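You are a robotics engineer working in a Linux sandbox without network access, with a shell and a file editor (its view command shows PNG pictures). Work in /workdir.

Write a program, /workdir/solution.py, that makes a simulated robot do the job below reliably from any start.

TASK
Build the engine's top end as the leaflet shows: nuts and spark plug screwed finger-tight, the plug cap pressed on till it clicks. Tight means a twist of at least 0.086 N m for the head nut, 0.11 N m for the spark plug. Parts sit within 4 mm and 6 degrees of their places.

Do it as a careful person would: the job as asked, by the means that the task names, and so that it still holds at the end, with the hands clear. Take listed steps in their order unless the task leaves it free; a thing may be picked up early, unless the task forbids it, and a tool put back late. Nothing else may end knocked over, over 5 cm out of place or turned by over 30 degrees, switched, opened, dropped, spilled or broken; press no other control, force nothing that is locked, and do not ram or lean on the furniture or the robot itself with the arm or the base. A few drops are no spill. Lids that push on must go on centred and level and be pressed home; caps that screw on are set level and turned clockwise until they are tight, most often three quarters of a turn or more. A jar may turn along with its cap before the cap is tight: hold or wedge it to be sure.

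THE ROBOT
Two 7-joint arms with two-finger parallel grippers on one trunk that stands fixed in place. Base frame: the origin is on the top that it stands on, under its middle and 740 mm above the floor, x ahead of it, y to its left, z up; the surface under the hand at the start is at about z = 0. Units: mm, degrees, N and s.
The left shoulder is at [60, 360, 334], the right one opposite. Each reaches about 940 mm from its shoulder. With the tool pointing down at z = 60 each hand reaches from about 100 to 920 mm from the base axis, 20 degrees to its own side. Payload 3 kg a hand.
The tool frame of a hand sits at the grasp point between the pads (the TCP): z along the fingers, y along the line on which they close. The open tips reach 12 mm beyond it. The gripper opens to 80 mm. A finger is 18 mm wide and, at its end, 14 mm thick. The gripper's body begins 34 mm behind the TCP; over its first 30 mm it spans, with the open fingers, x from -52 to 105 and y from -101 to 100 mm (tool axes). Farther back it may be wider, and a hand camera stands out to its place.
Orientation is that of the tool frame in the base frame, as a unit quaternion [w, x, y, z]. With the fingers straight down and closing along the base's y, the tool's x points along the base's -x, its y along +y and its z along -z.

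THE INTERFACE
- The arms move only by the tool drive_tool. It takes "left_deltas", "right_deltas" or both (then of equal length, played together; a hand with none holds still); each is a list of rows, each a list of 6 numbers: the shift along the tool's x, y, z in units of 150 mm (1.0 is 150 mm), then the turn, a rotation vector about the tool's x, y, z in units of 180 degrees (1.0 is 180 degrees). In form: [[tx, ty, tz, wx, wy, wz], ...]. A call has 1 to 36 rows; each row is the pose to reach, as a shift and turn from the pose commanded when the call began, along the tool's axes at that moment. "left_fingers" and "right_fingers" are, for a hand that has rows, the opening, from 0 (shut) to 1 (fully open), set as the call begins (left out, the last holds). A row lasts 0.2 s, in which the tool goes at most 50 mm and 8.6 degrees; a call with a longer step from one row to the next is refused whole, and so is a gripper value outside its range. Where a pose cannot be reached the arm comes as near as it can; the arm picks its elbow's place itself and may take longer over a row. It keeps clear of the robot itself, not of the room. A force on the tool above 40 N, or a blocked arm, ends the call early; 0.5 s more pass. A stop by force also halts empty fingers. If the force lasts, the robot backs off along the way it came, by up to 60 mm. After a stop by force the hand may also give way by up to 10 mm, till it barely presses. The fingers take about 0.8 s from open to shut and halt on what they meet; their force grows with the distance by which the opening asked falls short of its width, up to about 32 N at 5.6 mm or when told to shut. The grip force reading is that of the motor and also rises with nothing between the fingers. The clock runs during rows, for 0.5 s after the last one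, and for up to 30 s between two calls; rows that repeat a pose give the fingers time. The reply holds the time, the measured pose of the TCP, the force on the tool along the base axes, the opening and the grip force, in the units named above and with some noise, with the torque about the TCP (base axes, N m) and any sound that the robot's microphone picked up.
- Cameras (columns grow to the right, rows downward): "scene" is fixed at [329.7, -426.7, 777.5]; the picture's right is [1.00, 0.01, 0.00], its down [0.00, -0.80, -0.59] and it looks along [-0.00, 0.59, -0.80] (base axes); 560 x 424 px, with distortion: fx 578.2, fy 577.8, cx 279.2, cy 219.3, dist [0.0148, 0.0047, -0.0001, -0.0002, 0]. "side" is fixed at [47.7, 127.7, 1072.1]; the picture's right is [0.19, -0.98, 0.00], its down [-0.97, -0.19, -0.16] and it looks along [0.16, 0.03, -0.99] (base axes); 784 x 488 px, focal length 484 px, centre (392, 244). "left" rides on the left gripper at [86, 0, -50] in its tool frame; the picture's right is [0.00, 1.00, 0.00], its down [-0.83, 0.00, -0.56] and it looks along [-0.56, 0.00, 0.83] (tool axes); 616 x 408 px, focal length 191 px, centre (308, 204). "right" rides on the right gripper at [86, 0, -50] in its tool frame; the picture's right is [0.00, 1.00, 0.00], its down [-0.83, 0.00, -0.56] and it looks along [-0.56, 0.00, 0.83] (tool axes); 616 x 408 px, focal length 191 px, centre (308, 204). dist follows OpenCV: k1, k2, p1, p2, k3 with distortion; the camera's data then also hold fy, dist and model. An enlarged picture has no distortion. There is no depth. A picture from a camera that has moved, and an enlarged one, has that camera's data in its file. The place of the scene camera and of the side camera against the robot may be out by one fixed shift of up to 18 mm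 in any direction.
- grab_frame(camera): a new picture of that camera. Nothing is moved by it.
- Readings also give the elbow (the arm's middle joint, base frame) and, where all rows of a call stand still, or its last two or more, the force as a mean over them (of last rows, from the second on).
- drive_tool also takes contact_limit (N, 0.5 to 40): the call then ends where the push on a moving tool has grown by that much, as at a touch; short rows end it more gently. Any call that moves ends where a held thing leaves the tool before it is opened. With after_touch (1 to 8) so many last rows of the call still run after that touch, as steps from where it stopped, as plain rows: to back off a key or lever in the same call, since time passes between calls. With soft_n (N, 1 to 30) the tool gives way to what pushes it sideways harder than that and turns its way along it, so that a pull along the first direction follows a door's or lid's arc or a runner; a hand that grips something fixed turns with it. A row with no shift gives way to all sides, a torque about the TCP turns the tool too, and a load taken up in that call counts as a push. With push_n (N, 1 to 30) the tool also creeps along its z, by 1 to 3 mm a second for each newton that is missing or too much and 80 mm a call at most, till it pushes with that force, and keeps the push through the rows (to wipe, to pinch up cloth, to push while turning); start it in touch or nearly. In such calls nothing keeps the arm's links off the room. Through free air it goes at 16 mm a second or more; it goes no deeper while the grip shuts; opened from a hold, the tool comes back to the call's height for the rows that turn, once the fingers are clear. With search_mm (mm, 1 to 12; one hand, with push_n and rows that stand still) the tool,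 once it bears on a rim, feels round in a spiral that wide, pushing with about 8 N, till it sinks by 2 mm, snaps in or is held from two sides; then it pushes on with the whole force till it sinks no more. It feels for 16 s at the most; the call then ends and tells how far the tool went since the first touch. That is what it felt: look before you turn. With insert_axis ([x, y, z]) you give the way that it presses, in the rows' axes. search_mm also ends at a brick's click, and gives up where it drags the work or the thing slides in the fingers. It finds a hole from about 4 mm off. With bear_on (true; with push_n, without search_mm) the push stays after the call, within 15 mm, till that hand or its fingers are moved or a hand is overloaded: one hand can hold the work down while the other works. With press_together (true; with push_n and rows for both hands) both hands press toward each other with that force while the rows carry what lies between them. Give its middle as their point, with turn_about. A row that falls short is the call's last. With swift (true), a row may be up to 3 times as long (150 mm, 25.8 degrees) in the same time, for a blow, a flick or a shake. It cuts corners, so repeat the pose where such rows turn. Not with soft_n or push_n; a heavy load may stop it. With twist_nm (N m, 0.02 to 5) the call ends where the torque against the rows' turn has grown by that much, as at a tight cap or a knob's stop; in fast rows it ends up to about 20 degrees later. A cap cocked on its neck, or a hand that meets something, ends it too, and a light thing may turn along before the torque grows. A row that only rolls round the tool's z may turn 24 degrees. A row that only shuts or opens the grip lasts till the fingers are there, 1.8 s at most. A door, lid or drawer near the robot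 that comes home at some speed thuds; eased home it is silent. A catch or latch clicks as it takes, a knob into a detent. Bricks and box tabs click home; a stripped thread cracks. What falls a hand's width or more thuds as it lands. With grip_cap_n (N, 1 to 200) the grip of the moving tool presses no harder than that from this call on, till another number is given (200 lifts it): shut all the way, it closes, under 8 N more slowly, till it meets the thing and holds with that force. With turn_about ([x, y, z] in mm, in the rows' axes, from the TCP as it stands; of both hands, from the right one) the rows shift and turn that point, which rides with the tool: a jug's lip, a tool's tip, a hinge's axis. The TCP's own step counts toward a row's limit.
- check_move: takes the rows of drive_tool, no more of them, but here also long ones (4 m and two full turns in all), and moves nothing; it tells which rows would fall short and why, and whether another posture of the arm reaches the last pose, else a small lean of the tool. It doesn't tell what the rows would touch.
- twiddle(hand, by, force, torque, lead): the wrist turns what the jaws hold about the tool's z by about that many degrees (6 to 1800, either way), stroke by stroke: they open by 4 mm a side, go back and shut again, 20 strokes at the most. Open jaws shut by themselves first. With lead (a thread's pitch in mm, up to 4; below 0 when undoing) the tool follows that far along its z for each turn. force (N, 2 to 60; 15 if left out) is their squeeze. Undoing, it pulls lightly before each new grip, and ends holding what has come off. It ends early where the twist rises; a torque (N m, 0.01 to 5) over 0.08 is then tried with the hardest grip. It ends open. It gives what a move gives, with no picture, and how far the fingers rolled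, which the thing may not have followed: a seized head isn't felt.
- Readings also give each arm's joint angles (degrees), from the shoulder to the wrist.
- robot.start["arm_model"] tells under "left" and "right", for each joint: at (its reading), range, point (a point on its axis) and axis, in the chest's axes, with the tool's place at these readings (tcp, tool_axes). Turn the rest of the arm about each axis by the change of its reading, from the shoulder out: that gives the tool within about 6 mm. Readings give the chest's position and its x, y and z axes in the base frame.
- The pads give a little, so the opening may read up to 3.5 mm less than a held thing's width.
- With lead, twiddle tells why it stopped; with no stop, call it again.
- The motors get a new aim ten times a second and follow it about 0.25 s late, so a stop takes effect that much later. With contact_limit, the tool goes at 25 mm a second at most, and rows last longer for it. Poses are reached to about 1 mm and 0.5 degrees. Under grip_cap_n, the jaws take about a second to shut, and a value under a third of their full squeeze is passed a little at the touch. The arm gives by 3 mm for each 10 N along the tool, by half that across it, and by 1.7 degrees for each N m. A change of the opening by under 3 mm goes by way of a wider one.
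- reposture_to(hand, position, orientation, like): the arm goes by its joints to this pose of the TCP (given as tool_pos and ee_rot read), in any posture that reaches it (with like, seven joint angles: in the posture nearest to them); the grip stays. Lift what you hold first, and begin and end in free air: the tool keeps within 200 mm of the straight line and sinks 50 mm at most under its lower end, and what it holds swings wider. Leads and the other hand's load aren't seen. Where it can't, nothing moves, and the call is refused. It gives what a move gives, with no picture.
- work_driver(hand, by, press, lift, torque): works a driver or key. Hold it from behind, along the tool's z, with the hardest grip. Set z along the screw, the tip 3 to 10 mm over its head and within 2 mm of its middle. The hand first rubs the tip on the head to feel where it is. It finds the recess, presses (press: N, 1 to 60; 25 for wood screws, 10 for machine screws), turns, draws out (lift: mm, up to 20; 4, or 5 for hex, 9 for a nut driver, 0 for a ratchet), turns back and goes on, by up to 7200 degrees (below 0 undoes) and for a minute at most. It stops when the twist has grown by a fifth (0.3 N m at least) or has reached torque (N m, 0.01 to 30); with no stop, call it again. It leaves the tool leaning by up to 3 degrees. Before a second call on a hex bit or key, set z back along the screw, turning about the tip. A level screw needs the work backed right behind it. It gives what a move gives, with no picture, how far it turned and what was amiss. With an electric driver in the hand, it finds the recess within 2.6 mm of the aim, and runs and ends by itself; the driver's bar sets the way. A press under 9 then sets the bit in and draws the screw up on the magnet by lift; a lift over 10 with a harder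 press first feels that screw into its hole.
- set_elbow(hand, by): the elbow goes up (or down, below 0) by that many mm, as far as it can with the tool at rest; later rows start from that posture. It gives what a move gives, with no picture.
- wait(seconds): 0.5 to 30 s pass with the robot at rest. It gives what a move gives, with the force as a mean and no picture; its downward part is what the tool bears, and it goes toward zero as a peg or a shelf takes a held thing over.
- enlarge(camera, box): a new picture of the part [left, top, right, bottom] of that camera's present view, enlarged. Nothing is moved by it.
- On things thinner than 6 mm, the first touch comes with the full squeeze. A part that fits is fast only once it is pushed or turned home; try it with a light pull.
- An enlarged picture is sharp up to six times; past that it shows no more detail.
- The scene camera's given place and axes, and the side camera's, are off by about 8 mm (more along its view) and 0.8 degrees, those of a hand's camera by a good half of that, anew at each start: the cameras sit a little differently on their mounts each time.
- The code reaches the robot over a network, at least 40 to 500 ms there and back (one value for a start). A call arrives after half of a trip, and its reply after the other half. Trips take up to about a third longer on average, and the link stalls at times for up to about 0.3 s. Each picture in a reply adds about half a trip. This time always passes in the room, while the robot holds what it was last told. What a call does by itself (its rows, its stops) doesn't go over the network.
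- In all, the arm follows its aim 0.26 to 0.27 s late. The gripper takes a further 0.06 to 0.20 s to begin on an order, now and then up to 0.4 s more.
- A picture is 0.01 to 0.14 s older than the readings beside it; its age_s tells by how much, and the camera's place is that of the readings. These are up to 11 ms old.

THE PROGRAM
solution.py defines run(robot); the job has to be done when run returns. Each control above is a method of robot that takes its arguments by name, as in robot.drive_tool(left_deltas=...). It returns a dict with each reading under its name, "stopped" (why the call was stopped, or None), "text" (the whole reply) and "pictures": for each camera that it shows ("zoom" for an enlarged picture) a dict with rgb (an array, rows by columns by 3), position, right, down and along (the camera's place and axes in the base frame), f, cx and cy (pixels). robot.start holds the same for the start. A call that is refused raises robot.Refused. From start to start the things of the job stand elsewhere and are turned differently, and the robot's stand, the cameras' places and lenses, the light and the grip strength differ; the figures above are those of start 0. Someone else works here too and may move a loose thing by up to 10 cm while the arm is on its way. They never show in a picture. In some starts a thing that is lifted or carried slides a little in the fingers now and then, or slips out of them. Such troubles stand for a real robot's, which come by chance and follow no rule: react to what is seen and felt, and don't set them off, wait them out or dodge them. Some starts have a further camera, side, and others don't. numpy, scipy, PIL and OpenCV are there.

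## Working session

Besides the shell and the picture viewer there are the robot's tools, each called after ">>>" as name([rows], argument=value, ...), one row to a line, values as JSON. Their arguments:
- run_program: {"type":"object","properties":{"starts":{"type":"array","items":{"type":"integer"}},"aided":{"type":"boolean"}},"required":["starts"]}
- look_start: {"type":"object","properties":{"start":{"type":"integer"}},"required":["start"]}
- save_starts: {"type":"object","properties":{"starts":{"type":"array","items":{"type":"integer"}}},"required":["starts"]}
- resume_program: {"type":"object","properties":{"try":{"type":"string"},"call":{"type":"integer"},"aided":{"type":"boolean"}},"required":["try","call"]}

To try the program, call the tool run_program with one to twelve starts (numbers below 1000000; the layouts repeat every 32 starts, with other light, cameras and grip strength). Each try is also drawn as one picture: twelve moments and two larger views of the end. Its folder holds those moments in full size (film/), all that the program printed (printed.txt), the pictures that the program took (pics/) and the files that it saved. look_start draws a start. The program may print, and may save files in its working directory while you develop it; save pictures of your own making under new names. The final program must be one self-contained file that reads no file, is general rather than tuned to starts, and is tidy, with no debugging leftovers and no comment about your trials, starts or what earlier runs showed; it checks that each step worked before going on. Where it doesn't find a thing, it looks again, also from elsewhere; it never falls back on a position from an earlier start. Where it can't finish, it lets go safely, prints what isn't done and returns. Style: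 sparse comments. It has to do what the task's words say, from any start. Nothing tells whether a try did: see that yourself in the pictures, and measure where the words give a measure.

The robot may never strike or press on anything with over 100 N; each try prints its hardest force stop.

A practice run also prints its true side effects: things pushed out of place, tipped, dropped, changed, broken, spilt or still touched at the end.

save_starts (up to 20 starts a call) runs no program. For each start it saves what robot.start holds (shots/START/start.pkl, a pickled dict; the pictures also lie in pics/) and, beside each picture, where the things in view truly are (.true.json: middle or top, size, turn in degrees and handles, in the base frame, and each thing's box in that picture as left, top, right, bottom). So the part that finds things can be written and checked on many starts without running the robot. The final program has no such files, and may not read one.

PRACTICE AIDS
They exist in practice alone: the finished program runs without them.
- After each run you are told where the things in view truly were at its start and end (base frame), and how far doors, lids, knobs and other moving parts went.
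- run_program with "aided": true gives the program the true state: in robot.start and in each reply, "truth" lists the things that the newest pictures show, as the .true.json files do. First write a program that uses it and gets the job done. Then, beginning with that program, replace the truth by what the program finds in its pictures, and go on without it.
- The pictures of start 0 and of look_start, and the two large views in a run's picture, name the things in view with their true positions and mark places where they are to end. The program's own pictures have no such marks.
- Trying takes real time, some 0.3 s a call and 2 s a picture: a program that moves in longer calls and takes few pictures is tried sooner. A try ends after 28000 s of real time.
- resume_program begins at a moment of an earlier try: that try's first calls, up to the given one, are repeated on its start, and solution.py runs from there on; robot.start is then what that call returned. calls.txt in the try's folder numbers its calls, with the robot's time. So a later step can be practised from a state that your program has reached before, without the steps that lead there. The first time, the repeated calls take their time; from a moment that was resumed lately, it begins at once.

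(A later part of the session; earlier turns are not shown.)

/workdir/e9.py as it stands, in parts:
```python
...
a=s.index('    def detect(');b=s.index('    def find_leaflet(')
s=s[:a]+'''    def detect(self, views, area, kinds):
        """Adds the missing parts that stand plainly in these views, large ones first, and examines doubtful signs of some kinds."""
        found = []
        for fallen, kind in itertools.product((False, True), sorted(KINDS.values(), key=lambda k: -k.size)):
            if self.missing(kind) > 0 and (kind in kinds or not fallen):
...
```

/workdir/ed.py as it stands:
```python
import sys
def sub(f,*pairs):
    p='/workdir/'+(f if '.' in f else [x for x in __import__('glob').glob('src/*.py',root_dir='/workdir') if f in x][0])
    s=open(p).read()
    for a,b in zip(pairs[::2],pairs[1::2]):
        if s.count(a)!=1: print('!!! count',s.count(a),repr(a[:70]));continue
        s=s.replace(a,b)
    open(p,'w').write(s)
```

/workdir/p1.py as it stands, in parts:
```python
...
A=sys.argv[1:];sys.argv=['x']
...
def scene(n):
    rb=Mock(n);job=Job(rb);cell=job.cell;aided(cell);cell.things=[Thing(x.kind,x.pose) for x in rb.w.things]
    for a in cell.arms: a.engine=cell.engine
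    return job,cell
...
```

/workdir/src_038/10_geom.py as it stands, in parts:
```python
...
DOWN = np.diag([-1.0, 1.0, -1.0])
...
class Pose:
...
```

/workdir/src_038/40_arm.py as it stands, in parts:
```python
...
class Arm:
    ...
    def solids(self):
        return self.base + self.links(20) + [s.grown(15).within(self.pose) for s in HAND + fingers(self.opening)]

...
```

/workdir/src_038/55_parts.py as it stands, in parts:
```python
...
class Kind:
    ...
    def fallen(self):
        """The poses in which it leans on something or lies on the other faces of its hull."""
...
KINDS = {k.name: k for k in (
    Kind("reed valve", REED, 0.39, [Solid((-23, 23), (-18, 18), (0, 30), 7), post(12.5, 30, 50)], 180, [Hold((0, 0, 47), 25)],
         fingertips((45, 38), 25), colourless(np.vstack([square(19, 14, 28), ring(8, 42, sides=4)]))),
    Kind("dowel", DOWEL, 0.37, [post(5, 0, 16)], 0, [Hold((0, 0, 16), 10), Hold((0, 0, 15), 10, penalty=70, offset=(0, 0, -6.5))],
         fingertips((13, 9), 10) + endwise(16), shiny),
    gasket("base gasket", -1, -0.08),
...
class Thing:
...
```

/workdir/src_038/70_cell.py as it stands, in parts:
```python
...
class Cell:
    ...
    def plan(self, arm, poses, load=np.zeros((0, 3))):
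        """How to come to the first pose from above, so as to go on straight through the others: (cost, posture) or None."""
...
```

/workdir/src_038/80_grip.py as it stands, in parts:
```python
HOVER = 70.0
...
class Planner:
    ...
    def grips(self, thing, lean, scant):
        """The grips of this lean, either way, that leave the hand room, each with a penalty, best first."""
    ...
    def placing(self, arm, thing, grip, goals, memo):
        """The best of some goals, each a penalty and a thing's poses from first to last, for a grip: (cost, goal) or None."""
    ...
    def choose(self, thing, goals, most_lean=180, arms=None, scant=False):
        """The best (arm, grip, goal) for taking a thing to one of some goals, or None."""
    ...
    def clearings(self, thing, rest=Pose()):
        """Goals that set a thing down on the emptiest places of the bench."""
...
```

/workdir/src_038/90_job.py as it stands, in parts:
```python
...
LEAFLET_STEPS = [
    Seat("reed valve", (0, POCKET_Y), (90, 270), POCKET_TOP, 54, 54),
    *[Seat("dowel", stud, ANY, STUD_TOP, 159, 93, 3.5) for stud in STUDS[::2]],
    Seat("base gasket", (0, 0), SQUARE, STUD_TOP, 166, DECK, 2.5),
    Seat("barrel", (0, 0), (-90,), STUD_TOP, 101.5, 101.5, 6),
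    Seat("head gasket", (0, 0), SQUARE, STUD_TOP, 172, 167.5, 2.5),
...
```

```bash
cd /workdir && cat src/75_find.py; cat p1.py q6.py final.py; nproc
```

```text
BENCH = (-310, 250), (-440, 400)
SURE, CLOSE, LIKELY, DOUBTFUL = 0.75, 0.62, 0.55, 0.42
LOOKOUTS = [[(-100, 170), (-100, -200), (70, 170), (70, -200)], [(-200, -20), (140, 0), (-40, 300), (-40, -330)],
            [(-230, 270), (150, 300), (-230, -330), (150, -330)]]


def find_engine(cell):
    """The crankcase's rough pose, from whichever camera shows it."""
    rests = [upright((0, 0, 0), yaw) for yaw in range(0, 360, 10)]
    cameras = [c for c in ("scene", "left", "side", "right") if c in cell.robot.start["pictures"]]
    for arm in [None] + cell.arms:
        if arm:
            cell.go(arm, [hand_pose((330, 0.7 * arm.shoulder[1], 480), 0, 20)])
        for camera in [arm.side, "scene"] if arm else cameras:
            wide, found = View(cell.picture(camera)), [(0, None)]
            for pose in sweep(ENGINE, wide, rests, grid((100, 650), (-700, 800), 8), 8, 3):
                middle, size = pose.at((0, -25, 90)), vec(*wide.rgb.shape[1::-1])
                half = size / 2 * np.clip(290 * wide.scale(middle) / size[1], 1 / 6, 0.9)
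                centre = np.clip(wide.project(middle), half, size - half)
                view = View(cell.picture(camera, np.r_[centre - half, centre + half]))
                pose = nudged(pose, adjust(ENGINE, [view], lambda x, _: nudged(pose, x), (10, 10, 10, 1, 1, 5), (4, 2, 1, 0.7)))
                found.append((match(ENGINE, [view], [pose], 0.7)[0] * view.shows(pose.at(ENGINE.points)).mean(), pose))
            score, pose = max(found, key=lambda f: f[0])
            log("engine", camera, [round(f[0], 2) for f in found], pose and pose.p)
            if score > 0.22:
                return upright(pose.p * vec(1, 1, 0), pose.yaw)
    raise Failed("the crankcase was not found")


def calibrate(cell, arm):
    """Finds how a camera truly sits on its hand, and the engine's exact pose, from views all round it."""
    engine, views, target = cell.engine, [], cell.engine.at((0, -25, 100))
    near = np.degrees(np.arctan2(*(arm.shoulder - target)[1::-1]))
    for azimuth, elevation in ((near - 75, 55), (near - 30, 88), (near, 50), (near + 75, 55), (near + 140, 70)):
        if cell.go_look(arm, target, [(azimuth + d, elevation + e, r, 2 * abs(d) + 2 * abs(e) + abs(r - 280) / 2)
                                      for d in (0, -20, 20, -40, 40) for e in (0, -15, 15) for r in (280, 360)], ("engine",)):
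            views.append(cell.look(arm, target, 240))
    if len(views) < 3:
        return False

    def place(x, view):
        return view.pose @ (view.given @ nudged(Pose(), x[:6])).inv @ nudged(engine, np.r_[x[6:9], 0, 0, x[9]])

    def misses(x):
        return np.concatenate([x / spread] + [(v.project(place(x, v).at(corners)) - uv).ravel() / 8 for v, uv in zip(views, seen)])

    spread = vec(6, 6, 8, 0.7, 0.7, 0.7, 25, 25, 0.7, 2)
    corners = square(25, 55, 0, y=-30)
    corners = np.vstack([corners, corners * 0.5 + 200 * Z])
    seen = [view.project((engine + register(view, ENGINE, engine, 55)[0]).at(corners)) for view in views]
    x = least_squares(misses, np.zeros(10), loss="soft_l1").x
    x = adjust(ENGINE, views, place, spread, (2.5, 1.5, 0.8, 0.4, 0.25, 0.25), x)
    arm.mount = nudged(Pose(), x[:6])
    arm.engine = nudged(engine, np.r_[x[6:9], 0, 0, x[9]])
    log("calibrated", x, np.array([match(ENGINE, [v], [place(x, v)], 0.3)[0] for v in views]))
    return sum(match(ENGINE, [v], [place(x, v)], 0.3)[0] > 0.28 for v in views) >= 3


def prepare(cell):
    """Finds the engine and makes the hands' cameras ready."""
    cell.fixed["unseen"] = [Solid((0, 2000), (-2000, 2000), (0, 280))]
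    engine = find_engine(cell)
    cell.furnish(engine, 35)
    cell.fixed["unseen"] = [Solid(*BENCH, (0, 75), 0, engine),
                            Solid((-340, 340), (0, 300), (0, 310), 0, engine @ upright((90, 0, 0), -90) @ SHEET)]
    for arm in sorted(cell.arms, key=lambda a: norm(a.shoulder - engine.p)):
        for _ in range(2 if norm((arm.shoulder - engine.p)[:2]) < 850 else 0):
            if calibrate(cell, arm):
                cell.ready.append(arm)
                cell.furnish(cell.ready[0].engine)
                break
    if not cell.ready:
        raise Failed("the crankcase could not be measured")


class Finder:
    """Finds the parts in the hands' pictures and keeps the cell's list of things up to date."""

    def __init__(self, cell):
        self.cell = cell
        self.sights, self.examined, self.missed = [], [], []

    def spots(self, kind, area, anywhere):
        """The free places in an area of the engine's frame where a part could lie, at the height of what bears it."""
        flat = grid(*area, kind.grain)
        shelves = [CASE[0], HOLDER[0]] + RACK[1:] * (kind.shape is GASKET) + HOLDER[1:] * anywhere
        spots = self.cell.engine.at(np.vstack([flat] + [flat[s.distance(flat + Z) < 0] + s.bounds[2, 1] * Z for s in shelves]))
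        solids = self.cell.solids(("bench", "unseen")) + [s.grown(-8) for a in self.cell.arms for s in a.base[1:]]
        return spots[gap(solids, (spots + Z * min(kind.top / 2, 5))[:, None], most=5) > 0.5]

    @staticmethod
    def shown(kind, view, pose):
        """The share of a part's edges that nothing hides."""
        return view.edges(kind.shape, pose)[2].sum() / kind.shape.seen_from(pose.local(view.pose.p))[2].sum()

    def score(self, kind, views, pose, known=False):
        """How surely a part shows at a pose, from 0 to about 1; each view may be out by a little."""
        total, count = 0.0, 0.15 if known else 0.3
        for view in views:
            shown = self.shown(kind, view, pose)
            if shown > 0.25:
                shift, fit = register(view, kind.shape, pose, doubt=0.8)
                likely = known or kind.looks(view, pose + shift, kind.shape)
                total, count = total + shown * fit * (1 if likely else 0.4), count + shown
        return total / count / kind.usual

    @staticmethod
    def promise(kind, views, pose):
        """A quick, rough score of a pose in all the views that show it."""
        fits = [match(kind.shape, [view], [pose], 0.6 * kind.grain)[0] * (1 if kind.looks(view, pose, kind.shape) else 0.6)
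                for view in views if view.shows(pose.at([kind.middle]))[0]]
        return sum(fits) / (len(fits) + 0.3)

    @staticmethod
    def fit(kind, views, pose, coarse, fine=0.8):
        """The pose near this one that fits the views best."""
        level = pose.tilt < 1
        spin = 8 if kind.period or not level else 0.02
        for width in (coarse, fine):
            pivot, start = pose.at(kind.middle), pose
            spread = (3, 3, 0.2, 0.02, 0.02, spin) if level else (3, 3, 1, 3, 3, spin)
            x = adjust(kind.shape, views, lambda x, _: nudged(start, x, pivot), spread, (width, width / 2))
            pose = nudged(start, x, pivot)
        if kind.period < 360:
            return pose
        return max((pose, pose @ upright((0, 0, 0), 180)), key=lambda p: sum(
            (match(kind.shape, [v], [p], 0.8)[0] - 0.15) * v.edges(kind.shape, p)[2].sum() for v in views))

    def candidates(self, kind, views, area, fallen=False):
        """Likely places of a kind of part in an area, as (score, thing)."""
        spots, found = self.spots(kind, area, fallen), []
        views = [self.cell.screened(view) for view in views]
        for view in views:
            poses = sweep(kind.shape, view, kind.fallen if fallen else kind.standing, spots, kind.grain, 8 if kind.size > 80 else 25)
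            for pose in sorted(poses, key=lambda p: -self.promise(kind, views, p))[:self.missing(kind) + 2]:
                if all(norm(pose.at(kind.middle) - thing.middle) > 2 * kind.grain + 3 or score < SURE for score, thing in found):
                    pose = self.fit(kind, views, pose, kind.grain)
                    found.append((self.score(kind, views, pose), Thing(kind, pose)))
            if sum(score > 0.9 for score, _ in found) >= self.missing(kind):
                break
        return found

    def missing(self, kind):
        return self.cell.wanted.count(kind.name) - sum(thing.kind is kind for thing in self.cell.things)

    def is_new(self, thing):
        core = thing.pose.at(thing.kind.middle + 0.5 * (thing.kind.skin - thing.kind.middle))
        known = [s for other in self.cell.things for s in other.solids()]
        known += [bolt.grown(6).within(self.cell.engine) for bolt in BOLTS if thing.kind.size < 30]
        return self.missing(thing.kind) > 0 and gap(known, core) > 0

    def trust(self, thing, close=False):
        """A factor that falls each time that such a thing was reached for or, unless seen close, looked for there in vain."""
        vain = self.missed + ([] if close else self.examined)
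        return 0.75 ** sum(t.kind is thing.kind and norm(t.middle - thing.middle) < thing.kind.size / 2 + 5 for t in vain)

    def accept(self, found, least):
        for score, thing in sorted(found, key=lambda f: -f[0]):
            if score > least and self.is_new(thing):
                log("found", thing.kind.name, score, self.cell.engine.local(thing.middle), thing.pose.tilt, setattr(thing, "score", score))
                self.cell.things.append(thing)

    def examine(self, thing):
        """Looks closely at a doubtful sighting, from two sides or four, and takes in what is really there."""
        cell, sides = self.cell, []
        area = cell.engine.local(thing.middle)[:2, None] + vec(-1, 1) * (thing.kind.size / 2 + 10)
        for _ in range(2):
            looks = [cell.close_view(thing.middle, thing.kind.size + 80, 55, sides, ("holder",)) for _ in range(2)]
            views = [view for arm, view in looks if arm]
            found = self.candidates(thing.kind, views, area) + self.candidates(thing.kind, views, area, True)
            log("examined", thing.kind.name, cell.engine.local(thing.middle), len(views), [(t.kind.name, round(s, 2), round(t.pose.tilt)) for s, t in sorted(found, key=lambda f: -f[0])[:4]])
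            found = [(score * self.trust(t, True), t) for score, t in found]
            self.accept(found, CLOSE)
            if not any(score > DOUBTFUL + 0.03 and self.is_new(t) for score, t in found):
                break
        if self.is_new(thing):
            self.examined.append(thing)

    def detect(self, views, area, kinds):
        """Adds the missing parts that stand plainly in these views, large ones first, and examines doubtful signs of some kinds."""
        found = []
        for fallen, kind in itertools.product((False, True), sorted(KINDS.values(), key=lambda k: -k.size)):
            if self.missing(kind) > 0 and (kind in kinds or not fallen):
                found += self.candidates(kind, views, area, fallen)
                self.accept([(score * self.trust(thing), thing) for score, thing in found if thing.pose.tilt < 1], SURE)
                self.follow_up(found, kinds, LIKELY)
        self.follow_up(found, kinds, DOUBTFUL)

    def follow_up(self, found, kinds, least):
        for score, thing in sorted(found, key=lambda f: -f[0]):
            if thing.kind in kinds and score * self.trust(thing) > least and self.is_new(thing):
                found.remove((score, thing))
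                self.examine(thing)

    def find_leaflet(self):
        """Finds the leaflet on its stand, which the arms have to keep clear of."""
        cell = self.cell
        target, rests = cell.engine.at((276, 0, 133)), [upright((0, 0, 0), cell.engine.yaw + a) for a in np.arange(-112, -67, 2)]
        views, spots = [], cell.engine.at(grid((110, 290), (-190, 190), 6))
        for azimuth in (180, 140, 220):
            bearings = [(cell.engine.yaw + azimuth + a, e, r, 2 * abs(a) + abs(e - 50) + abs(r - 430) / 2)
                        for a in (0, -15, 15) for e in (40, 50, 60, 70) for r in (380, 430, 480)]
            arm = next((arm for arm in cell.ready if cell.go_look(arm, target, bearings)), None)
            if arm:
                views.append(cell.screened(cell.look(arm)))
                poses = [nudged(pose, adjust(LEAFLET, views, lambda x, _: nudged(pose, x), (15, 15, 0.5, 0.3, 0.3, 3), (8, 4, 2, 1)))
                         for pose in sweep(LEAFLET, views[-1], rests, spots, 8, 4)]
                fits = [match(LEAFLET, views, [pose], 1)[0] for pose in poses]
                log("leaflet", np.array(fits), [cell.engine.local(p.p) for p in poses])
                if max(fits, default=0) > 0.4:
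                    note(views[-1], "LEAFLET", poses[np.argmax(fits)])
                    cell.fixed["leaflet"] = [Solid((-220, 220), (-3, 160), (-20, 308), 0, poses[np.argmax(fits)] @ SHEET)]
                    return
        cell.fixed["leaflet"] = [Solid((-340, 340), (0, 300), (0, 310), 0, cell.engine @ upright((150, 0, 0), -90) @ SHEET)]

    def overlook(self, target, size, distance):
        """A view of a place from above and from a new side, as a list that is empty if no hand gets there."""
        used = [unit(eye - target) for place, eye in self.sights if norm(place - target) < 40]
        bearings = [(a, e, distance + d, 4 * (90 - e) + abs(d) + 250 * sum(u @ turn(Z, a) @ turn(Y, -e) @ X > 0.95 for u in used))
                    for a in range(0, 360, 30) for e in (90, 80, 65) for d in (0, 50, -50)]
        for arm in sorted(self.cell.ready, key=lambda a: norm(a.shoulder - target)):
            if self.cell.go_look(arm, target, bearings, self.cell.things + ["engine", "holder", "rack", *KINDS]):
                self.sights.append((target, (arm.pose @ LENS).p))
                return [self.cell.look(arm, target, size, 2)]
        return []

    def survey(self, kinds=tuple(KINDS.values())):
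        """Looks over the whole bench, and again from elsewhere while one of these kinds is missing."""
        for lookouts in LOOKOUTS:
            self.detect([view for x, y in lookouts for view in self.overlook(self.cell.engine.at((x, y, 0)), 520, 430)], BENCH, kinds)
            if not any(self.missing(kind) for kind in kinds):
                break
        self.cell.fixed.pop("unseen", None)

    def search(self, kind, around=None, views=()):
        """Looks for a missing part: first round a place, then everywhere."""
        count = self.missing(kind)
        if around is not None:
            area = self.cell.engine.local(around)[:2, None] + (-135, 135)
            self.accept([(score * self.trust(thing), thing) for score, thing in self.candidates(kind, views, area)], SURE)
            for _ in range(2):
                if self.missing(kind) == count:
                    self.detect(self.overlook(around * vec(1, 1, 0), 300, 300), area, [kind])
        if self.missing(kind) == count:
            self.survey([kind])

    def confirm(self, thing, views, reach=0.0):
        """Corrects a thing's pose from close views, the newest first, and tells whether it may still be there."""
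        kind, views = thing.kind, [self.cell.screened(view, (thing,)) for view in views]
        if self.shown(kind, views[0], thing.pose) < 0.3:
            log("hidden", kind.name)
            return True
        poses = [thing.pose]
        if reach:
            spots = thing.pose.p + grid((-reach, reach), (-reach, reach), kind.grain / 2)
            poses += sweep(kind.shape, views[0], [Pose((0, 0, 0), thing.pose.R)], spots, kind.grain / 2)
        poses = [self.fit(kind, views, pose, kind.grain / 2 if reach else 0.8, 0.3) for pose in poses]
        scores = [self.score(kind, views[:1], pose, True) for pose in poses]
        log("confirm", kind.name, np.array(scores), poses[np.argmax(scores)].p - thing.pose.p)
        note(views[0], kind.name, poses[np.argmax(scores)])
        if max(scores) < (LIKELY if reach else DOUBTFUL):
            self.missed.append(thing)
            return False
        thing.pose = poses[np.argmax(scores)]
        return True


import sys
A=sys.argv[1:];sys.argv=['x']
exec(open('/workdir/mock.py').read().split("if __name__")[0])
def scene(n):
    rb=Mock(n);job=Job(rb);cell=job.cell;aided(cell);cell.things=[Thing(x.kind,x.pose) for x in rb.w.things]
    for a in cell.arms: a.engine=cell.engine
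    return job,cell
def probe(job,t,scant=False):
    cell=job.cell
    for lean in range(0,90,10):
        G=job.planner.grips(t,lean,scant);out=[]
        for a in cell.ready:
            n=r=0;best=-99
            for _,g in G:
                tool=t.pose@g.pose;Q=a.chain.postures(tool);Q=Q[(abs(Q[:,0])<150)&(abs(Q[:,2])<100)]
                if len(Q): r+=1;best=max(best,a.link_gap(Q,False).max())
                n+=bool(cell.plan(a,[tool+Z*HOVER,tool]))
            out.append((a.side,r,round(float(best)),n))
        print(lean,len(G),out,flush=True)
if __name__=='__main__':
  for n,c in ((13,(-241,-121,8)),(16,(-131,-1,9)),(31,(-75,145,19))):
    job,cell=scene(n);t=min(cell.things,key=lambda t:norm(cell.engine.local(t.middle)-c));print(n,t.kind.name)
    cell.things=[t];probe(job,t);print('scant');probe(job,t,True)
from p1 import *
import time
for n in range(32):
    try: job,cell=scene(n)
    except Exception as e: print(n,'none');continue
    for t in cell.things:
        l=cell.engine.local(t.middle)
        if t.kind.size<30 and min(b.distance(l) for b in BOLTS)<22: print(n,t.kind.name,l,min(b.distance(l) for b in BOLTS))
for n,dz in ((0,0),(0,2),(0,-2),(14,0),(29,0)):
    job,cell=scene(n)
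    t=[t for t in cell.things if t.kind.name=='barrel'][0];t.pose+=vec(dz,0,0)
    for sc in (False,True):
        t0=time.time();c=job.planner.removal(t,sc);print(n,sc,round(time.time()-t0,1),c and (c[0].side,c[1].width,c[1].opening,c[1].pose.p,(t.pose@c[1].pose@Pose(R=DOWN)).tilt,cell.engine.local(c[2][-1].p)))
    if dz==0: probe(job,t,True)
"""Writes the tidy program: src without its log, note and trace statements."""
import ast,sys,re
from build import source
s=source('99');drop=set()
for n in ast.walk(ast.parse(s)):
    if isinstance(n,ast.Expr) and isinstance(n.value,ast.Call) and getattr(n.value.func,'id','') in('log','note','trace'):
        drop|=set(range(n.lineno,n.end_lineno+1))
s=''.join(l for k,l in enumerate(s.splitlines(True),1) if k not in drop)
s=s.replace('except Failed as trouble:\n            self.','except Failed:\n            self.')
compile(s,'solution.py','exec');open(sys.argv[1] if sys.argv[1:] else 'solution.py','w').write(s.rstrip()+'\n')
2
```

```bash
cd /workdir && for s in 263 266; do echo == $s; grep -nE "take |TROUBLE|set down|drag|Stopped|Not done|built" runs/038_start$s/printed.txt | cut -c1-170 | head -90; done
```

```text
== 263
1:built 13 troubles 4 real 4160 cpu 204
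== 266
1:built 13 troubles 12 real 5194 cpu 1228
```

```bash
cd /workdir && ls runs/038_start266 | head -30; for s in 263 266; do echo == $s; grep -E "take |TROUBLE|set down|drag|Stopped|Not done|DROP" runs/038_start$s/log* | cut -c1-170 | head -90; done
```

```text
calls.txt
ck_156_1.pkl
ck_1629_12.pkl
ck_250_2.pkl
ck_347_3.pkl
ck_464_4.pkl
ck_531_5.pkl
ck_572_6.pkl
ck_644_7.pkl
ck_687_8.pkl
ck_69_0.pkl
ck_726_9.pkl
ck_762_10.pkl
ck_793_11.pkl
film
film.png
log.pkl
log.txt
pics
printed.txt
solution.py
trace.txt
== 263
runs/038_start263/log.txt:[72 97s p15] take reed valve right 0.00 [ 0. -0. 47.] 39 [-173.19 -271.43   -0.01] 0.00
runs/038_start263/log.txt:[85 149s p17] DROP reed valve [-172.18 -271.34   45.12]
runs/038_start263/log.txt:[89 154s p17] TROUBLE the reed valve slipped out of the fingers
runs/038_start263/log.txt:[117 225s p22] take reed valve left 26.65 [-1.78  0.   46.11] 32 [-133.38 -253.3    35.83] 116.65
runs/038_start263/log.txt:[132 273s p23] take reed valve left 15.88 [-2.54 -0.   45.77] 32 [-133.07 -254.21   33.7 ] 115.88
runs/038_start263/log.txt:[141 296s p24] take reed valve right 33.34 [-3.91  0.04 45.31] 32 [-133.49 -253.18   31.62] 113.34
runs/038_start263/log.txt:[156 330s p25] take reed valve right 16.78 [-2.88 -0.01 45.55] 39 [-132.79 -252.6    34.06] 116.78
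runs/038_start263/log.txt:[178 368s p28] set down [-218.13 -270.77   33.94] [-0.31 -0.86  7.53]
runs/038_start263/log.txt:[180 371s p28] take reed valve right 46.78 [-3.49 -0.01 45.24] 39 [-218.55 -270.27   34.07] 116.78
runs/038_start263/log.txt:[193 396s p30] TROUBLE the reed valve slipped out of the fingers
runs/038_start263/log.txt:[224 468s p35] take reed valve right 51.41 [-0.  0. 47.] 39 [-214.01 -273.35   15.25] 71.41
runs/038_start263/log.txt:[483 859s p42] take dowel left 0.00 [ 0.   0.  21.5] 24 [101.33  22.6    0.3 ] 0.00
runs/038_start263/log.txt:[542 953s p47] take dowel left 30.00 [ 0.    0.   16.51] 24 [93.83 -5.93  0.35] 0.00
runs/038_start263/log.txt:[584 1020s p51] take base gasket left 10.00 [-28.   0.   9.] 77 [-75.38 245.08  18.81] 0.00
runs/038_start263/log.txt:[625 1090s p55] take barrel right 0.01 [-0.  0. 68.] 80 [-161.06   -4.72    1.13] 0.01
runs/038_start263/log.txt:[666 1172s p59] take head gasket right 0.00 [-28.   0.   9.] 77 [-75.38 145.21  18.67] 0.00
runs/038_start263/log.txt:[699 1225s p63] take head right 0.00 [ 0. -0. 17.] 80 [ 90.74 183.87   0.13] 0.00
runs/038_start263/log.txt:[741 1290s p67] take nut right 0.00 [ 0.  0. 17.] 27 [ -65.75 -163.5    -0.04] 0.00
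runs/038_start263/log.txt:[772 1481s p71] take nut right 0.00 [ 0.  0. 17.] 27 [ -87.8 -297.4   -0.3] 0.00
runs/038_start263/log.txt:[813 1680s p75] take nut right 0.00 [ 0.  0. 17.] 27 [-192.55 -104.5    -0.09] 0.00
runs/038_start263/log.txt:[853 1874s p79] take nut right 0.00 [ 0.  0. 17.] 27 [-140.    -98.06   -0.16] 0.00
runs/038_start263/log.txt:[885 2062s p83] take spark plug right 0.00 [-0. -0. 49.] 26 [  13.65 -140.89    0.18] 0.00
runs/038_start263/log.txt:[898 2083s p85] TROUBLE the spark plug slipped out of the fingers
runs/038_start263/log.txt:[919 2119s p88] take spark plug right 0.00 [ 0. -0. 62.] 26 [  15.77 -140.98   -0.01] 0.00
runs/038_start263/log.txt:[975 2672s p93] take plug cap left 0.00 [ 0. -0. 40.] 33 [-146.13 -362.44    0.2 ] 0.00
runs/038_start263/log.txt:[991 2703s p95] DROP plug cap [-127.92 -364.49   50.7 ]
runs/038_start263/log.txt:[995 2708s p95] TROUBLE the plug cap slipped out of the fingers
runs/038_start263/log.txt:[1031 2769s p101] take plug cap left 0.00 [ 0.  0. 40.] 33 [-141.51 -364.73    0.24] 0.00
== 266
runs/038_start266/log.txt:[69 80s p15] take spark plug right 20.00 [-6.44  3.72 73.81] 21 [-53.17  36.93   6.09] 0.00
runs/038_start266/log.txt:[82 133s p17] DROP spark plug [-9.49 49.63 80.37]
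runs/038_start266/log.txt:[86 137s p17] TROUBLE the spark plug slipped out of the fingers
runs/038_start266/log.txt:[113 176s p20] take reed valve right 0.00 [ 0.  0. 47.] 39 [-178.25 -130.72   -0.76] 0.00
runs/038_start266/log.txt:[156 256s p24] take dowel right 0.00 [-0.  0. 16.] 24 [-102.1  -370.1     0.09] 0.00
runs/038_start266/log.txt:[218 337s p29] TROUBLE no hand gets at the dowel on its seat
runs/038_start266/log.txt:[220 341s p30] TROUBLE no hand gets at the dowel on its seat
runs/038_start266/log.txt:[230 362s p32] TROUBLE no hand gets at the dowel on its seat
runs/038_start266/log.txt:[240 382s p34] TROUBLE no hand gets at the dowel on its seat
runs/038_start266/log.txt:[250 403s p36] take dowel right 0.00 [ 0.  0. 16.] 24 [  93.11 -132.04   -0.02] 0.00
runs/038_start266/log.txt:[315 476s p40] TROUBLE no hand gets at the dowel on its seat
runs/038_start266/log.txt:[347 532s p42] take base gasket left 10.00 [-28.   0.   9.] 77 [-75.14 245.31  18.62] 0.00
runs/038_start266/log.txt:[464 667s p47] take barrel right 0.01 [ 0.  0. 68.] 80 [-215.03   34.02    0.31] 0.01
runs/038_start266/log.txt:[531 773s p51] take head gasket right 0.00 [-28.   0.   9.] 77 [-74.96 145.46  18.75] 0.00
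runs/038_start266/log.txt:[572 836s p55] take head left 0.00 [ 0.  0. 17.] 80 [ 61.45 244.84  -0.01] 0.00
runs/038_start266/log.txt:[584 856s p57] DROP head [ 51.5  238.82  67.88]
runs/038_start266/log.txt:[588 861s p57] TROUBLE the head slipped out of the fingers
runs/038_start266/log.txt:[601 876s p60] take head right 0.00 [ 0.  0. 17.] 80 [ 25.03 226.49   0.26] 0.00
runs/038_start266/log.txt:[644 936s p64] take nut right 0.00 [-0.  0. 17.] 27 [ -96.26 -283.33   -0.17] 0.00
runs/038_start266/log.txt:[687 1127s p68] take nut right 0.00 [ 0.  0. 17.] 27 [-131.97 -282.92   -0.19] 0.00
runs/038_start266/log.txt:[726 1315s p72] take nut right 0.00 [ 0.  0. 17.] 27 [-127.26  -16.29   -0.55] 0.00
runs/038_start266/log.txt:[762 1511s p76] take nut right 0.00 [ 0.  0. 17.] 27 [ 169.43 -288.49   -0.51] 0.00
runs/038_start266/log.txt:[793 1693s p80] drag spark plug left 15.00 [-98.47  50.01  11.21] [-60.   0.   0.]
runs/038_start266/log.txt:[821 1738s p81] dragged [-60.4  -1.3  -2.9] [-0.17 -0.92 -0.1 ]
runs/038_start266/log.txt:[849 1780s p86] drag spark plug left 15.00 [-110.28   51.41   10.76] [-35.   0.   0.]
runs/038_start266/log.txt:[875 1822s p87] dragged [-35.1  -0.3  -3.4] [ 0.16  0.22 -0.24]
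runs/038_start266/log.txt:[1054 2138s p115] TROUBLE the spark plug was not found
runs/038_start266/log.txt:[1269 2535s p145] TROUBLE the spark plug was not found
runs/038_start266/log.txt:[1456 2904s p173] TROUBLE the spark plug was not found
runs/038_start266/log.txt:[1487 2987s p178] drag spark plug right 0.00 [-121.93   52.72   10.09] [-35.   0.   0.]
runs/038_start266/log.txt:[1497 3019s p178] drag spark plug right 0.00 [-121.93   52.72   10.09] [-35.   0.   0.]
runs/038_start266/log.txt:[1517 3051s p179] dragged [-32.1   2.    1.5] [ 4.11 -2.47 10.33]
runs/038_start266/log.txt:[1520 3055s p180] take spark plug left 45.49 [-0.08 -8.32 73.64] 21 [-143.93   54.65   10.26] 90.46
runs/038_start266/log.txt:[1533 3077s p182] TROUBLE the spark plug slipped out of the fingers
runs/038_start266/log.txt:[1564 3126s p187] take spark plug left 46.05 [-0.07 -7.6  77.09] 21 [-148.76   58.88   11.35] 91.05
runs/038_start266/log.txt:[1588 3166s p190] set down [ 40.08 200.63   1.02] [0.45 0.74 3.38]
runs/038_start266/log.txt:[1590 3169s p190] take spark plug right 0.00 [ 0.  0. 49.] 26 [ 40.08 200.63   0.  ] 0.00
runs/038_start266/log.txt:[1629 3350s p194] take plug cap right 0.00 [ 0.  0. 40.] 33 [  27.52 -226.45    0.01] 0.00
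runs/038_start266/log.txt:[1640 3369s p196] DROP plug cap [   1.56 -226.44   57.2 ]
runs/038_start266/log.txt:[1644 3373s p196] TROUBLE the plug cap slipped out of the fingers
runs/038_start266/log.txt:[1673 3428s p201] take plug cap right 0.41 [-4.7   1.71 24.5 ] 63 [  23.75 -224.9    41.16] 90.22
runs/038_start266/log.txt:[1696 3488s p204] set down [ -57.09 -295.9     9.8 ] [-0.31 -0.5   4.7 ]
runs/038_start266/log.txt:[1698 3490s p204] take plug cap right 30.22 [-6.75  2.5  39.97] 33 [ -56.54 -296.56   10.46] 90.22
```

```bash
cd /workdir && cat > q7.py <<'E'
from p1 import *
import time
job,cell=scene(15)
nuts=[t for t in cell.things if t.kind.name=='nut']
t=nuts[0];k=t.kind
print(len(k.fallen), sorted({round(p.tilt) for p in k.fallen}))
for name in ('nut',):
  for at in ((-166,-95),(-200,100)):
    for pose in k.fallen[::3]:
        t.pose=Pose(cell.engine.at((*at,0)))@pose
        t0=time.time()
        n=[len(job.planner.grips(t,l,False)) for l in (0,20,40,60,90,120)]
        c=job.planner.choose(t,job.planner.clearings(t))
        print(at,round(pose.tilt),pose.R[2].round(2),n,c and (c[0].side,round((t.pose@c[1].pose@Pose(R=DOWN)).tilt),round((c[2][-1]@c[1].pose@Pose(R=DOWN)).tilt)),round(time.time()-t0,1),flush=True)
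E
OMP_NUM_THREADS=1 timeout 250 python3 q7.py
```

```text
30 [94, 180]
(-166, -95) 94 [-0.86  0.5  -0.06] [0, 0, 0, 0, 0, 0] None 0.3
(-166, -95) 94 [-0.86  0.5  -0.06] [0, 0, 0, 0, 0, 0] None 0.3
(-166, -95) 94 [-0.86  0.5  -0.06] [0, 0, 0, 0, 0, 0] None 0.3
(-166, -95) 94 [-0.86  0.5  -0.06] [0, 0, 0, 0, 0, 0] None 0.3
(-166, -95) 94 [-0.86  0.5  -0.06] [0, 0, 0, 0, 0, 0] None 0.3
(-166, -95) 94 [-0.86  0.5  -0.06] [0, 0, 0, 0, 0, 0] None 0.3
(-166, -95) 94 [-0.86  0.5  -0.06] [0, 0, 0, 0, 0, 0] None 0.3
(-166, -95) 94 [-0.86  0.5  -0.06] [0, 0, 0, 0, 0, 0] None 0.2
(-166, -95) 94 [-0.86  0.5  -0.06] [0, 0, 0, 0, 0, 0] None 0.2
(-166, -95) 180 [ 0.  0. -1.] [0, 0, 0, 0, 0, 0] None 64.4
(-200, 100) 94 [-0.86  0.5  -0.06] [0, 0, 0, 0, 0, 0] None 0.2
(-200, 100) 94 [-0.86  0.5  -0.06] [0, 0, 0, 0, 0, 0] None 0.2
(-200, 100) 94 [-0.86  0.5  -0.06] [0, 0, 0, 0, 0, 0] None 0.2
(-200, 100) 94 [-0.86  0.5  -0.06] [0, 0, 0, 0, 0, 0] None 0.2
(-200, 100) 94 [-0.86  0.5  -0.06] [0, 0, 0, 0, 0, 0] None 0.2
(-200, 100) 94 [-0.86  0.5  -0.06] [0, 0, 0, 0, 0, 0] None 0.2
(-200, 100) 94 [-0.86  0.5  -0.06] [0, 0, 0, 0, 0, 0] None 0.2
(-200, 100) 94 [-0.86  0.5  -0.06] [0, 0, 0, 0, 0, 0] None 0.2
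(-200, 100) 94 [-0.86  0.5  -0.06] [0, 0, 0, 0, 0, 0] None 0.2
(-200, 100) 180 [ 0.  0. -1.] [0, 0, 0, 0, 0, 0] None 0.3
```

```bash
cd /workdir && cp -r src src_039 && cat > q7.py <<'E'
from p1 import *
import time
job,cell=scene(15)
nuts=[t for t in cell.things if t.kind.name=='nut']
t=nuts[0];k=t.kind
for at in ((-166,-95),(-200,100)):
    for pose in k.fallen[:27:9]:
        t.pose=Pose(cell.engine.at((*at,0)))@pose
        for sc in (False,True):
            t0=time.time()
            n=[len(job.planner.grips(t,l,sc)) for l in (0,20,30,40,50,60,70,90,120)]
            print(at,round(pose.tilt),sc,n,round(time.time()-t0,1),flush=True)
        g=job.planner.grips(t,50,True)
        for p,gr in g[:3]:
            print('  ',round(p),gr.pose.p,round((t.pose@gr.pose@Pose(R=DOWN)).tilt), [ (a.side,bool(cell.plan(a,[t.pose@gr.pose+Z*HOVER,t.pose@gr.pose])), job.planner.placing(a,t,gr,job.planner.clearings(t),{}) is not None) for a in cell.ready])
E
OMP_NUM_THREADS=1 timeout 120 python3 q7.py; grep -E "take nut|set down|TROUBLE|found nut" runs/038_start271/log.txt | tail -22 | cut -c1-160
```

```text
(-166, -95) 94 False [0, 0, 0, 0, 0, 0, 0, 0, 0] 0.1
(-166, -95) 94 True [34, 0, 0, 0, 0, 6, 12, 12, 0] 0.5
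(-166, -95) 94 False [0, 0, 0, 0, 0, 0, 0, 0, 0] 0.1
(-166, -95) 94 True [31, 0, 0, 0, 6, 6, 12, 0, 0] 0.4
   128 [-8.87  5.12 19.88] 44 [('left', False, False), ('right', False, False)]
   143 [-8.6   4.97 14.9 ] 44 [('left', False, False), ('right', False, False)]
   158 [-9.07  5.24 23.5 ] 44 [('left', False, False), ('right', False, False)]
(-166, -95) 94 False [0, 0, 0, 0, 0, 0, 0, 0, 0] 0.1
(-166, -95) 94 True [22, 0, 0, 0, 0, 0, 2, 12, 6] 0.4
(-200, 100) 94 False [0, 0, 0, 0, 0, 0, 0, 0, 0] 0.1
(-200, 100) 94 True [0, 0, 0, 0, 0, 0, 0, 0, 0] 0.3
(-200, 100) 94 False [0, 0, 0, 0, 0, 0, 0, 0, 0] 0.1
(-200, 100) 94 True [0, 0, 0, 0, 0, 0, 0, 0, 0] 0.3
(-200, 100) 94 False [0, 0, 0, 0, 0, 0, 0, 0, 0] 0.1
(-200, 100) 94 True [0, 0, 0, 0, 0, 0, 0, 0, 0] 0.3
[1098 2902s p137] take nut left 1.65 [-7.04  4.06  8.91] 32 [ -20.4  -268.94    7.37] 91.64
[1117 2958s p140] set down [  19.75 -369.77    7.97] [-1.48 -0.18  3.08]
[1119 2961s p140] take nut left 1.65 [-7.04  4.06  8.91] 32 [  19.75 -369.77    7.37] 91.64
[1140 3019s p143] set down [ -20.25 -270.04    6.75] [ 0.32 -0.29  2.73]
[1142 3022s p143] take nut left 1.65 [-7.04  4.06  8.91] 32 [ -20.25 -270.04    7.37] 91.64
[1163 3080s p146] set down [  18.74 -369.32    7.31] [-0.77  0.85  4.42]
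[1165 3084s p146] take nut left 1.65 [-7.04  4.06  8.91] 32 [  18.74 -369.32    7.37] 91.64
[1188 3145s p149] set down [ -20.64 -270.15    7.22] [0.08 1.55 4.58]
[1190 3148s p149] take nut left 1.65 [-7.04  4.06  8.91] 32 [ -20.64 -270.15    7.37] 91.64
[1210 3204s p152] set down [  19.61 -370.44    6.85] [-1.87  0.85  4.45]
[1212 3208s p152] take nut left 1.65 [-7.04  4.06  8.91] 32 [  19.61 -370.44    7.37] 91.64
[1231 3263s p155] set down [ -21.64 -270.28    7.13] [-0.76  1.44  2.71]
[1233 3266s p155] TROUBLE the nut could not be picked up
[1233 3266s p155] take nut left 1.65 [-7.04  4.06  8.91] 32 [ -21.64 -270.28    7.37] 91.64
[1253 3324s p158] set down [  18.92 -370.36    6.98] [-0.71 -0.22  3.38]
[1255 3326s p158] take nut left 1.65 [-7.04  4.06  8.91] 32 [  18.92 -370.36    7.37] 91.64
[1274 3382s p161] set down [ -20.97 -270.17    7.57] [-0.85  0.29  3.29]
[1276 3385s p161] take nut left 1.65 [-7.04  4.06  8.91] 32 [ -20.97 -270.17    7.37] 91.64
[1295 3441s p164] set down [  19.13 -370.76    7.02] [-1.49 -0.16  2.68]
[1297 3444s p164] take nut left 1.65 [-7.04  4.06  8.91] 32 [  19.13 -370.76    7.37] 91.64
[1317 3501s p167] set down [ -21.61 -270.99    7.25] [ 1.81 -0.11  2.87]
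[1319 3504s p167] take nut left 1.65 [-7.04  4.06  8.91] 32 [ -21.61 -270.99    7.37] 91.64
```

```bash
cd /workdir && python3 - <<'E'
from ed import sub
sub('55_','for a in (0, 10, -10, 20, -20) for z in (17, 23)]','for a in (0, 10, -10, 20, -20, 30) for z in (17, 23)]')
E
cat > q7.py <<'E'
from p1 import *
import time
job,cell=scene(15)
nuts=[t for t in cell.things if t.kind.name=='nut']
t=nuts[0];cell.things=[t]
def sl(p): return round((p@Pose(R=DOWN)).tilt)
for k in (KINDS['nut'],KINDS['dowel']):
  t.kind=k
  for at in ((-166,-95),(20,-370)):
    for pose in [p for p in k.fallen if p.tilt<135][::7]:
        t.pose=Pose(cell.engine.at((*at,0)))@pose
        t0=time.time()
        n=[len(job.planner.grips(t,l,False)) for l in (0,20,30,40,50,60,70,90,120)]
        c=job.planner.choose(t,job.planner.clearings(t))
        print(k.name,at,round(pose.tilt),n,c and (c[0].side,c[1].pose.p,sl(t.pose@c[1].pose),sl(c[2][-1]@c[1].pose)),round(time.time()-t0,1),flush=True)
E
OMP_NUM_THREADS=1 timeout 200 python3 q7.py
```

```text
nut (-166, -95) 94 [0, 0, 0, 0, 0, 2, 4, 4, 0] None 10.8
nut (-166, -95) 94 [0, 0, 0, 0, 0, 2, 4, 4, 0] None 17.4
nut (-166, -95) 94 [0, 0, 0, 0, 0, 0, 0, 4, 2] None 13.4
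nut (-166, -95) 94 [0, 0, 0, 0, 0, 0, 0, 0, 2] None 5.6
nut (20, -370) 94 [0, 0, 0, 0, 0, 0, 0, 4, 2] None 9.1
nut (20, -370) 94 [0, 0, 0, 0, 0, 0, 0, 4, 0] None 7.4
nut (20, -370) 94 [0, 0, 0, 0, 0, 0, 4, 4, 2] None 13.8
nut (20, -370) 94 [0, 0, 0, 0, 0, 0, 0, 4, 2] None 10.1
dowel (-166, -95) 90 [0, 0, 0, 0, 2, 2, 4, 4, 0] None 7.5
dowel (-166, -95) 90 [0, 0, 0, 0, 0, 0, 2, 2, 2] None 6.9
dowel (-166, -95) 90 [0, 0, 0, 0, 2, 2, 4, 4, 0] None 14.3
dowel (20, -370) 90 [0, 0, 0, 0, 2, 2, 4, 4, 0] None 8.9
dowel (20, -370) 90 [0, 0, 0, 0, 0, 0, 2, 4, 2] None 6.6
dowel (20, -370) 90 [0, 0, 0, 0, 0, 2, 2, 4, 2] None 10.6
```

```bash
cd /workdir && cat > q7.py <<'E'
from p1 import *
import time
job,cell=scene(int(A[0]))
nuts=[t for t in cell.things if t.kind.name=='nut']
t=nuts[0];cell.things=[t]
def sl(p): return round((p@Pose(R=DOWN)).tilt)
for i in (1,7,8,9,10):
  seat=LEAFLET_STEPS[i];k=t.kind=seat.kind
  for kk in KINDS: cell.fixed.pop(kk,None)
  for s in LEAFLET_STEPS[:i]:
      cell.fixed[s.kind.name]=cell.fixed.get(s.kind.name,[])+Thing(s.kind,cell.engine@s.pose(s.rest)).solids()
  goals = [(0, [cell.engine @ seat.pose(z, yaw) for z in (seat.entry + 8, seat.stop)]) for yaw in seat.yaws]
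  for at in ((-166,-95),(20,-370))[i%2:][:1]:
    for pose in [p for p in k.fallen if p.tilt<135][::7]:
        t.pose=Pose(cell.engine.at((*at,0)))@pose
        t0=time.time()
        c=job.planner.choose(t,goals,100)
        print(i,k.name,at,round(pose.tilt),c and (c[0].side,c[1].pose.p,sl(t.pose@c[1].pose),sl(c[2][-1]@c[1].pose)),round(time.time()-t0,1),flush=True)
E
(OMP_NUM_THREADS=1 timeout 200 python3 q7.py 15 > q7a.txt &  OMP_NUM_THREADS=1 timeout 200 python3 q7.py 11 > q7b.txt; wait); cat q7a.txt q7b.txt
```

```text
1 dowel (20, -370) 90 ('right', array([  0.  , -11.41,  16.  ]), 40, 50) 0.2
1 dowel (20, -370) 90 ('left', array([  0.  , -10.79,  16.  ]), 20, 70) 0.4
1 dowel (20, -370) 90 ('left', array([  0.  , -10.79,  16.  ]), 20, 70) 0.3
7 nut (20, -370) 94 ('left', array([-7.72,  4.45, 16.44]), 14, 80) 0.4
7 nut (20, -370) 94 ('left', array([-7.72,  4.45, 16.44]), 14, 80) 0.4
7 nut (20, -370) 94 ('left', array([-8.43,  4.86, 16.39]), 24, 70) 0.9
7 nut (20, -370) 94 ('left', array([-7.72,  4.45, 16.44]), 14, 80) 0.4
8 nut (-166, -95) 94 ('left', array([-8.75,  5.05, 16.37]), 34, 60) 0.3
8 nut (-166, -95) 94 ('right', array([-8.43,  4.86, 16.39]), 24, 70) 0.7
8 nut (-166, -95) 94 ('right', array([-7.72,  4.45, 16.44]), 14, 80) 0.8
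8 nut (-166, -95) 94 None 0.1
9 nut (20, -370) 94 ('left', array([-7.72,  4.45, 16.44]), 14, 80) 0.4
9 nut (20, -370) 94 ('left', array([-7.72,  4.45, 16.44]), 14, 80) 0.3
9 nut (20, -370) 94 ('left', array([-8.43,  4.86, 16.39]), 24, 70) 0.8
9 nut (20, -370) 94 ('left', array([-7.72,  4.45, 16.44]), 14, 80) 0.3
10 nut (-166, -95) 94 ('left', array([-8.75,  5.05, 16.37]), 34, 60) 0.3
10 nut (-166, -95) 94 ('right', array([-8.43,  4.86, 16.39]), 24, 70) 0.8
10 nut (-166, -95) 94 ('left', array([-7.72,  4.45, 16.44]), 14, 80) 0.8
10 nut (-166, -95) 94 None 0.1
1 dowel (20, -370) 90 ('left', array([  0.  , -11.41,  16.  ]), 40, 50) 0.2
1 dowel (20, -370) 90 ('left', array([  0.  , -10.79,  16.  ]), 20, 70) 0.3
1 dowel (20, -370) 90 ('left', array([  0.  , -10.79,  16.  ]), 20, 70) 0.3
7 nut (20, -370) 94 ('left', array([-7.72,  4.45, 16.44]), 14, 80) 0.3
7 nut (20, -370) 94 ('left', array([-7.72,  4.45, 16.44]), 14, 80) 0.4
7 nut (20, -370) 94 ('left', array([-8.43,  4.86, 16.39]), 24, 70) 0.8
7 nut (20, -370) 94 ('left', array([-7.72,  4.45, 16.44]), 14, 80) 0.4
8 nut (-166, -95) 94 ('right', array([-8.43,  4.86, 16.39]), 24, 70) 0.2
8 nut (-166, -95) 94 None 0.1
8 nut (-166, -95) 94 None 0.1
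8 nut (-166, -95) 94 ('right', array([-8.75,  5.05, 22.37]), 24, 70) 0.4
9 nut (20, -370) 94 ('right', array([-7.72,  4.45, 16.44]), 14, 80) 0.4
9 nut (20, -370) 94 ('right', array([-7.72,  4.45, 16.44]), 14, 80) 0.4
9 nut (20, -370) 94 ('right', array([-8.43,  4.86, 16.39]), 24, 70) 0.9
9 nut (20, -370) 94 ('right', array([-7.72,  4.45, 16.44]), 14, 80) 0.4
10 nut (-166, -95) 94 ('right', array([-8.43,  4.86, 16.39]), 24, 70) 0.2
10 nut (-166, -95) 94 None 0.1
10 nut (-166, -95) 94 None 0.1
10 nut (-166, -95) 94 ('right', array([-8.75,  5.05, 22.37]), 24, 70) 0.4
```

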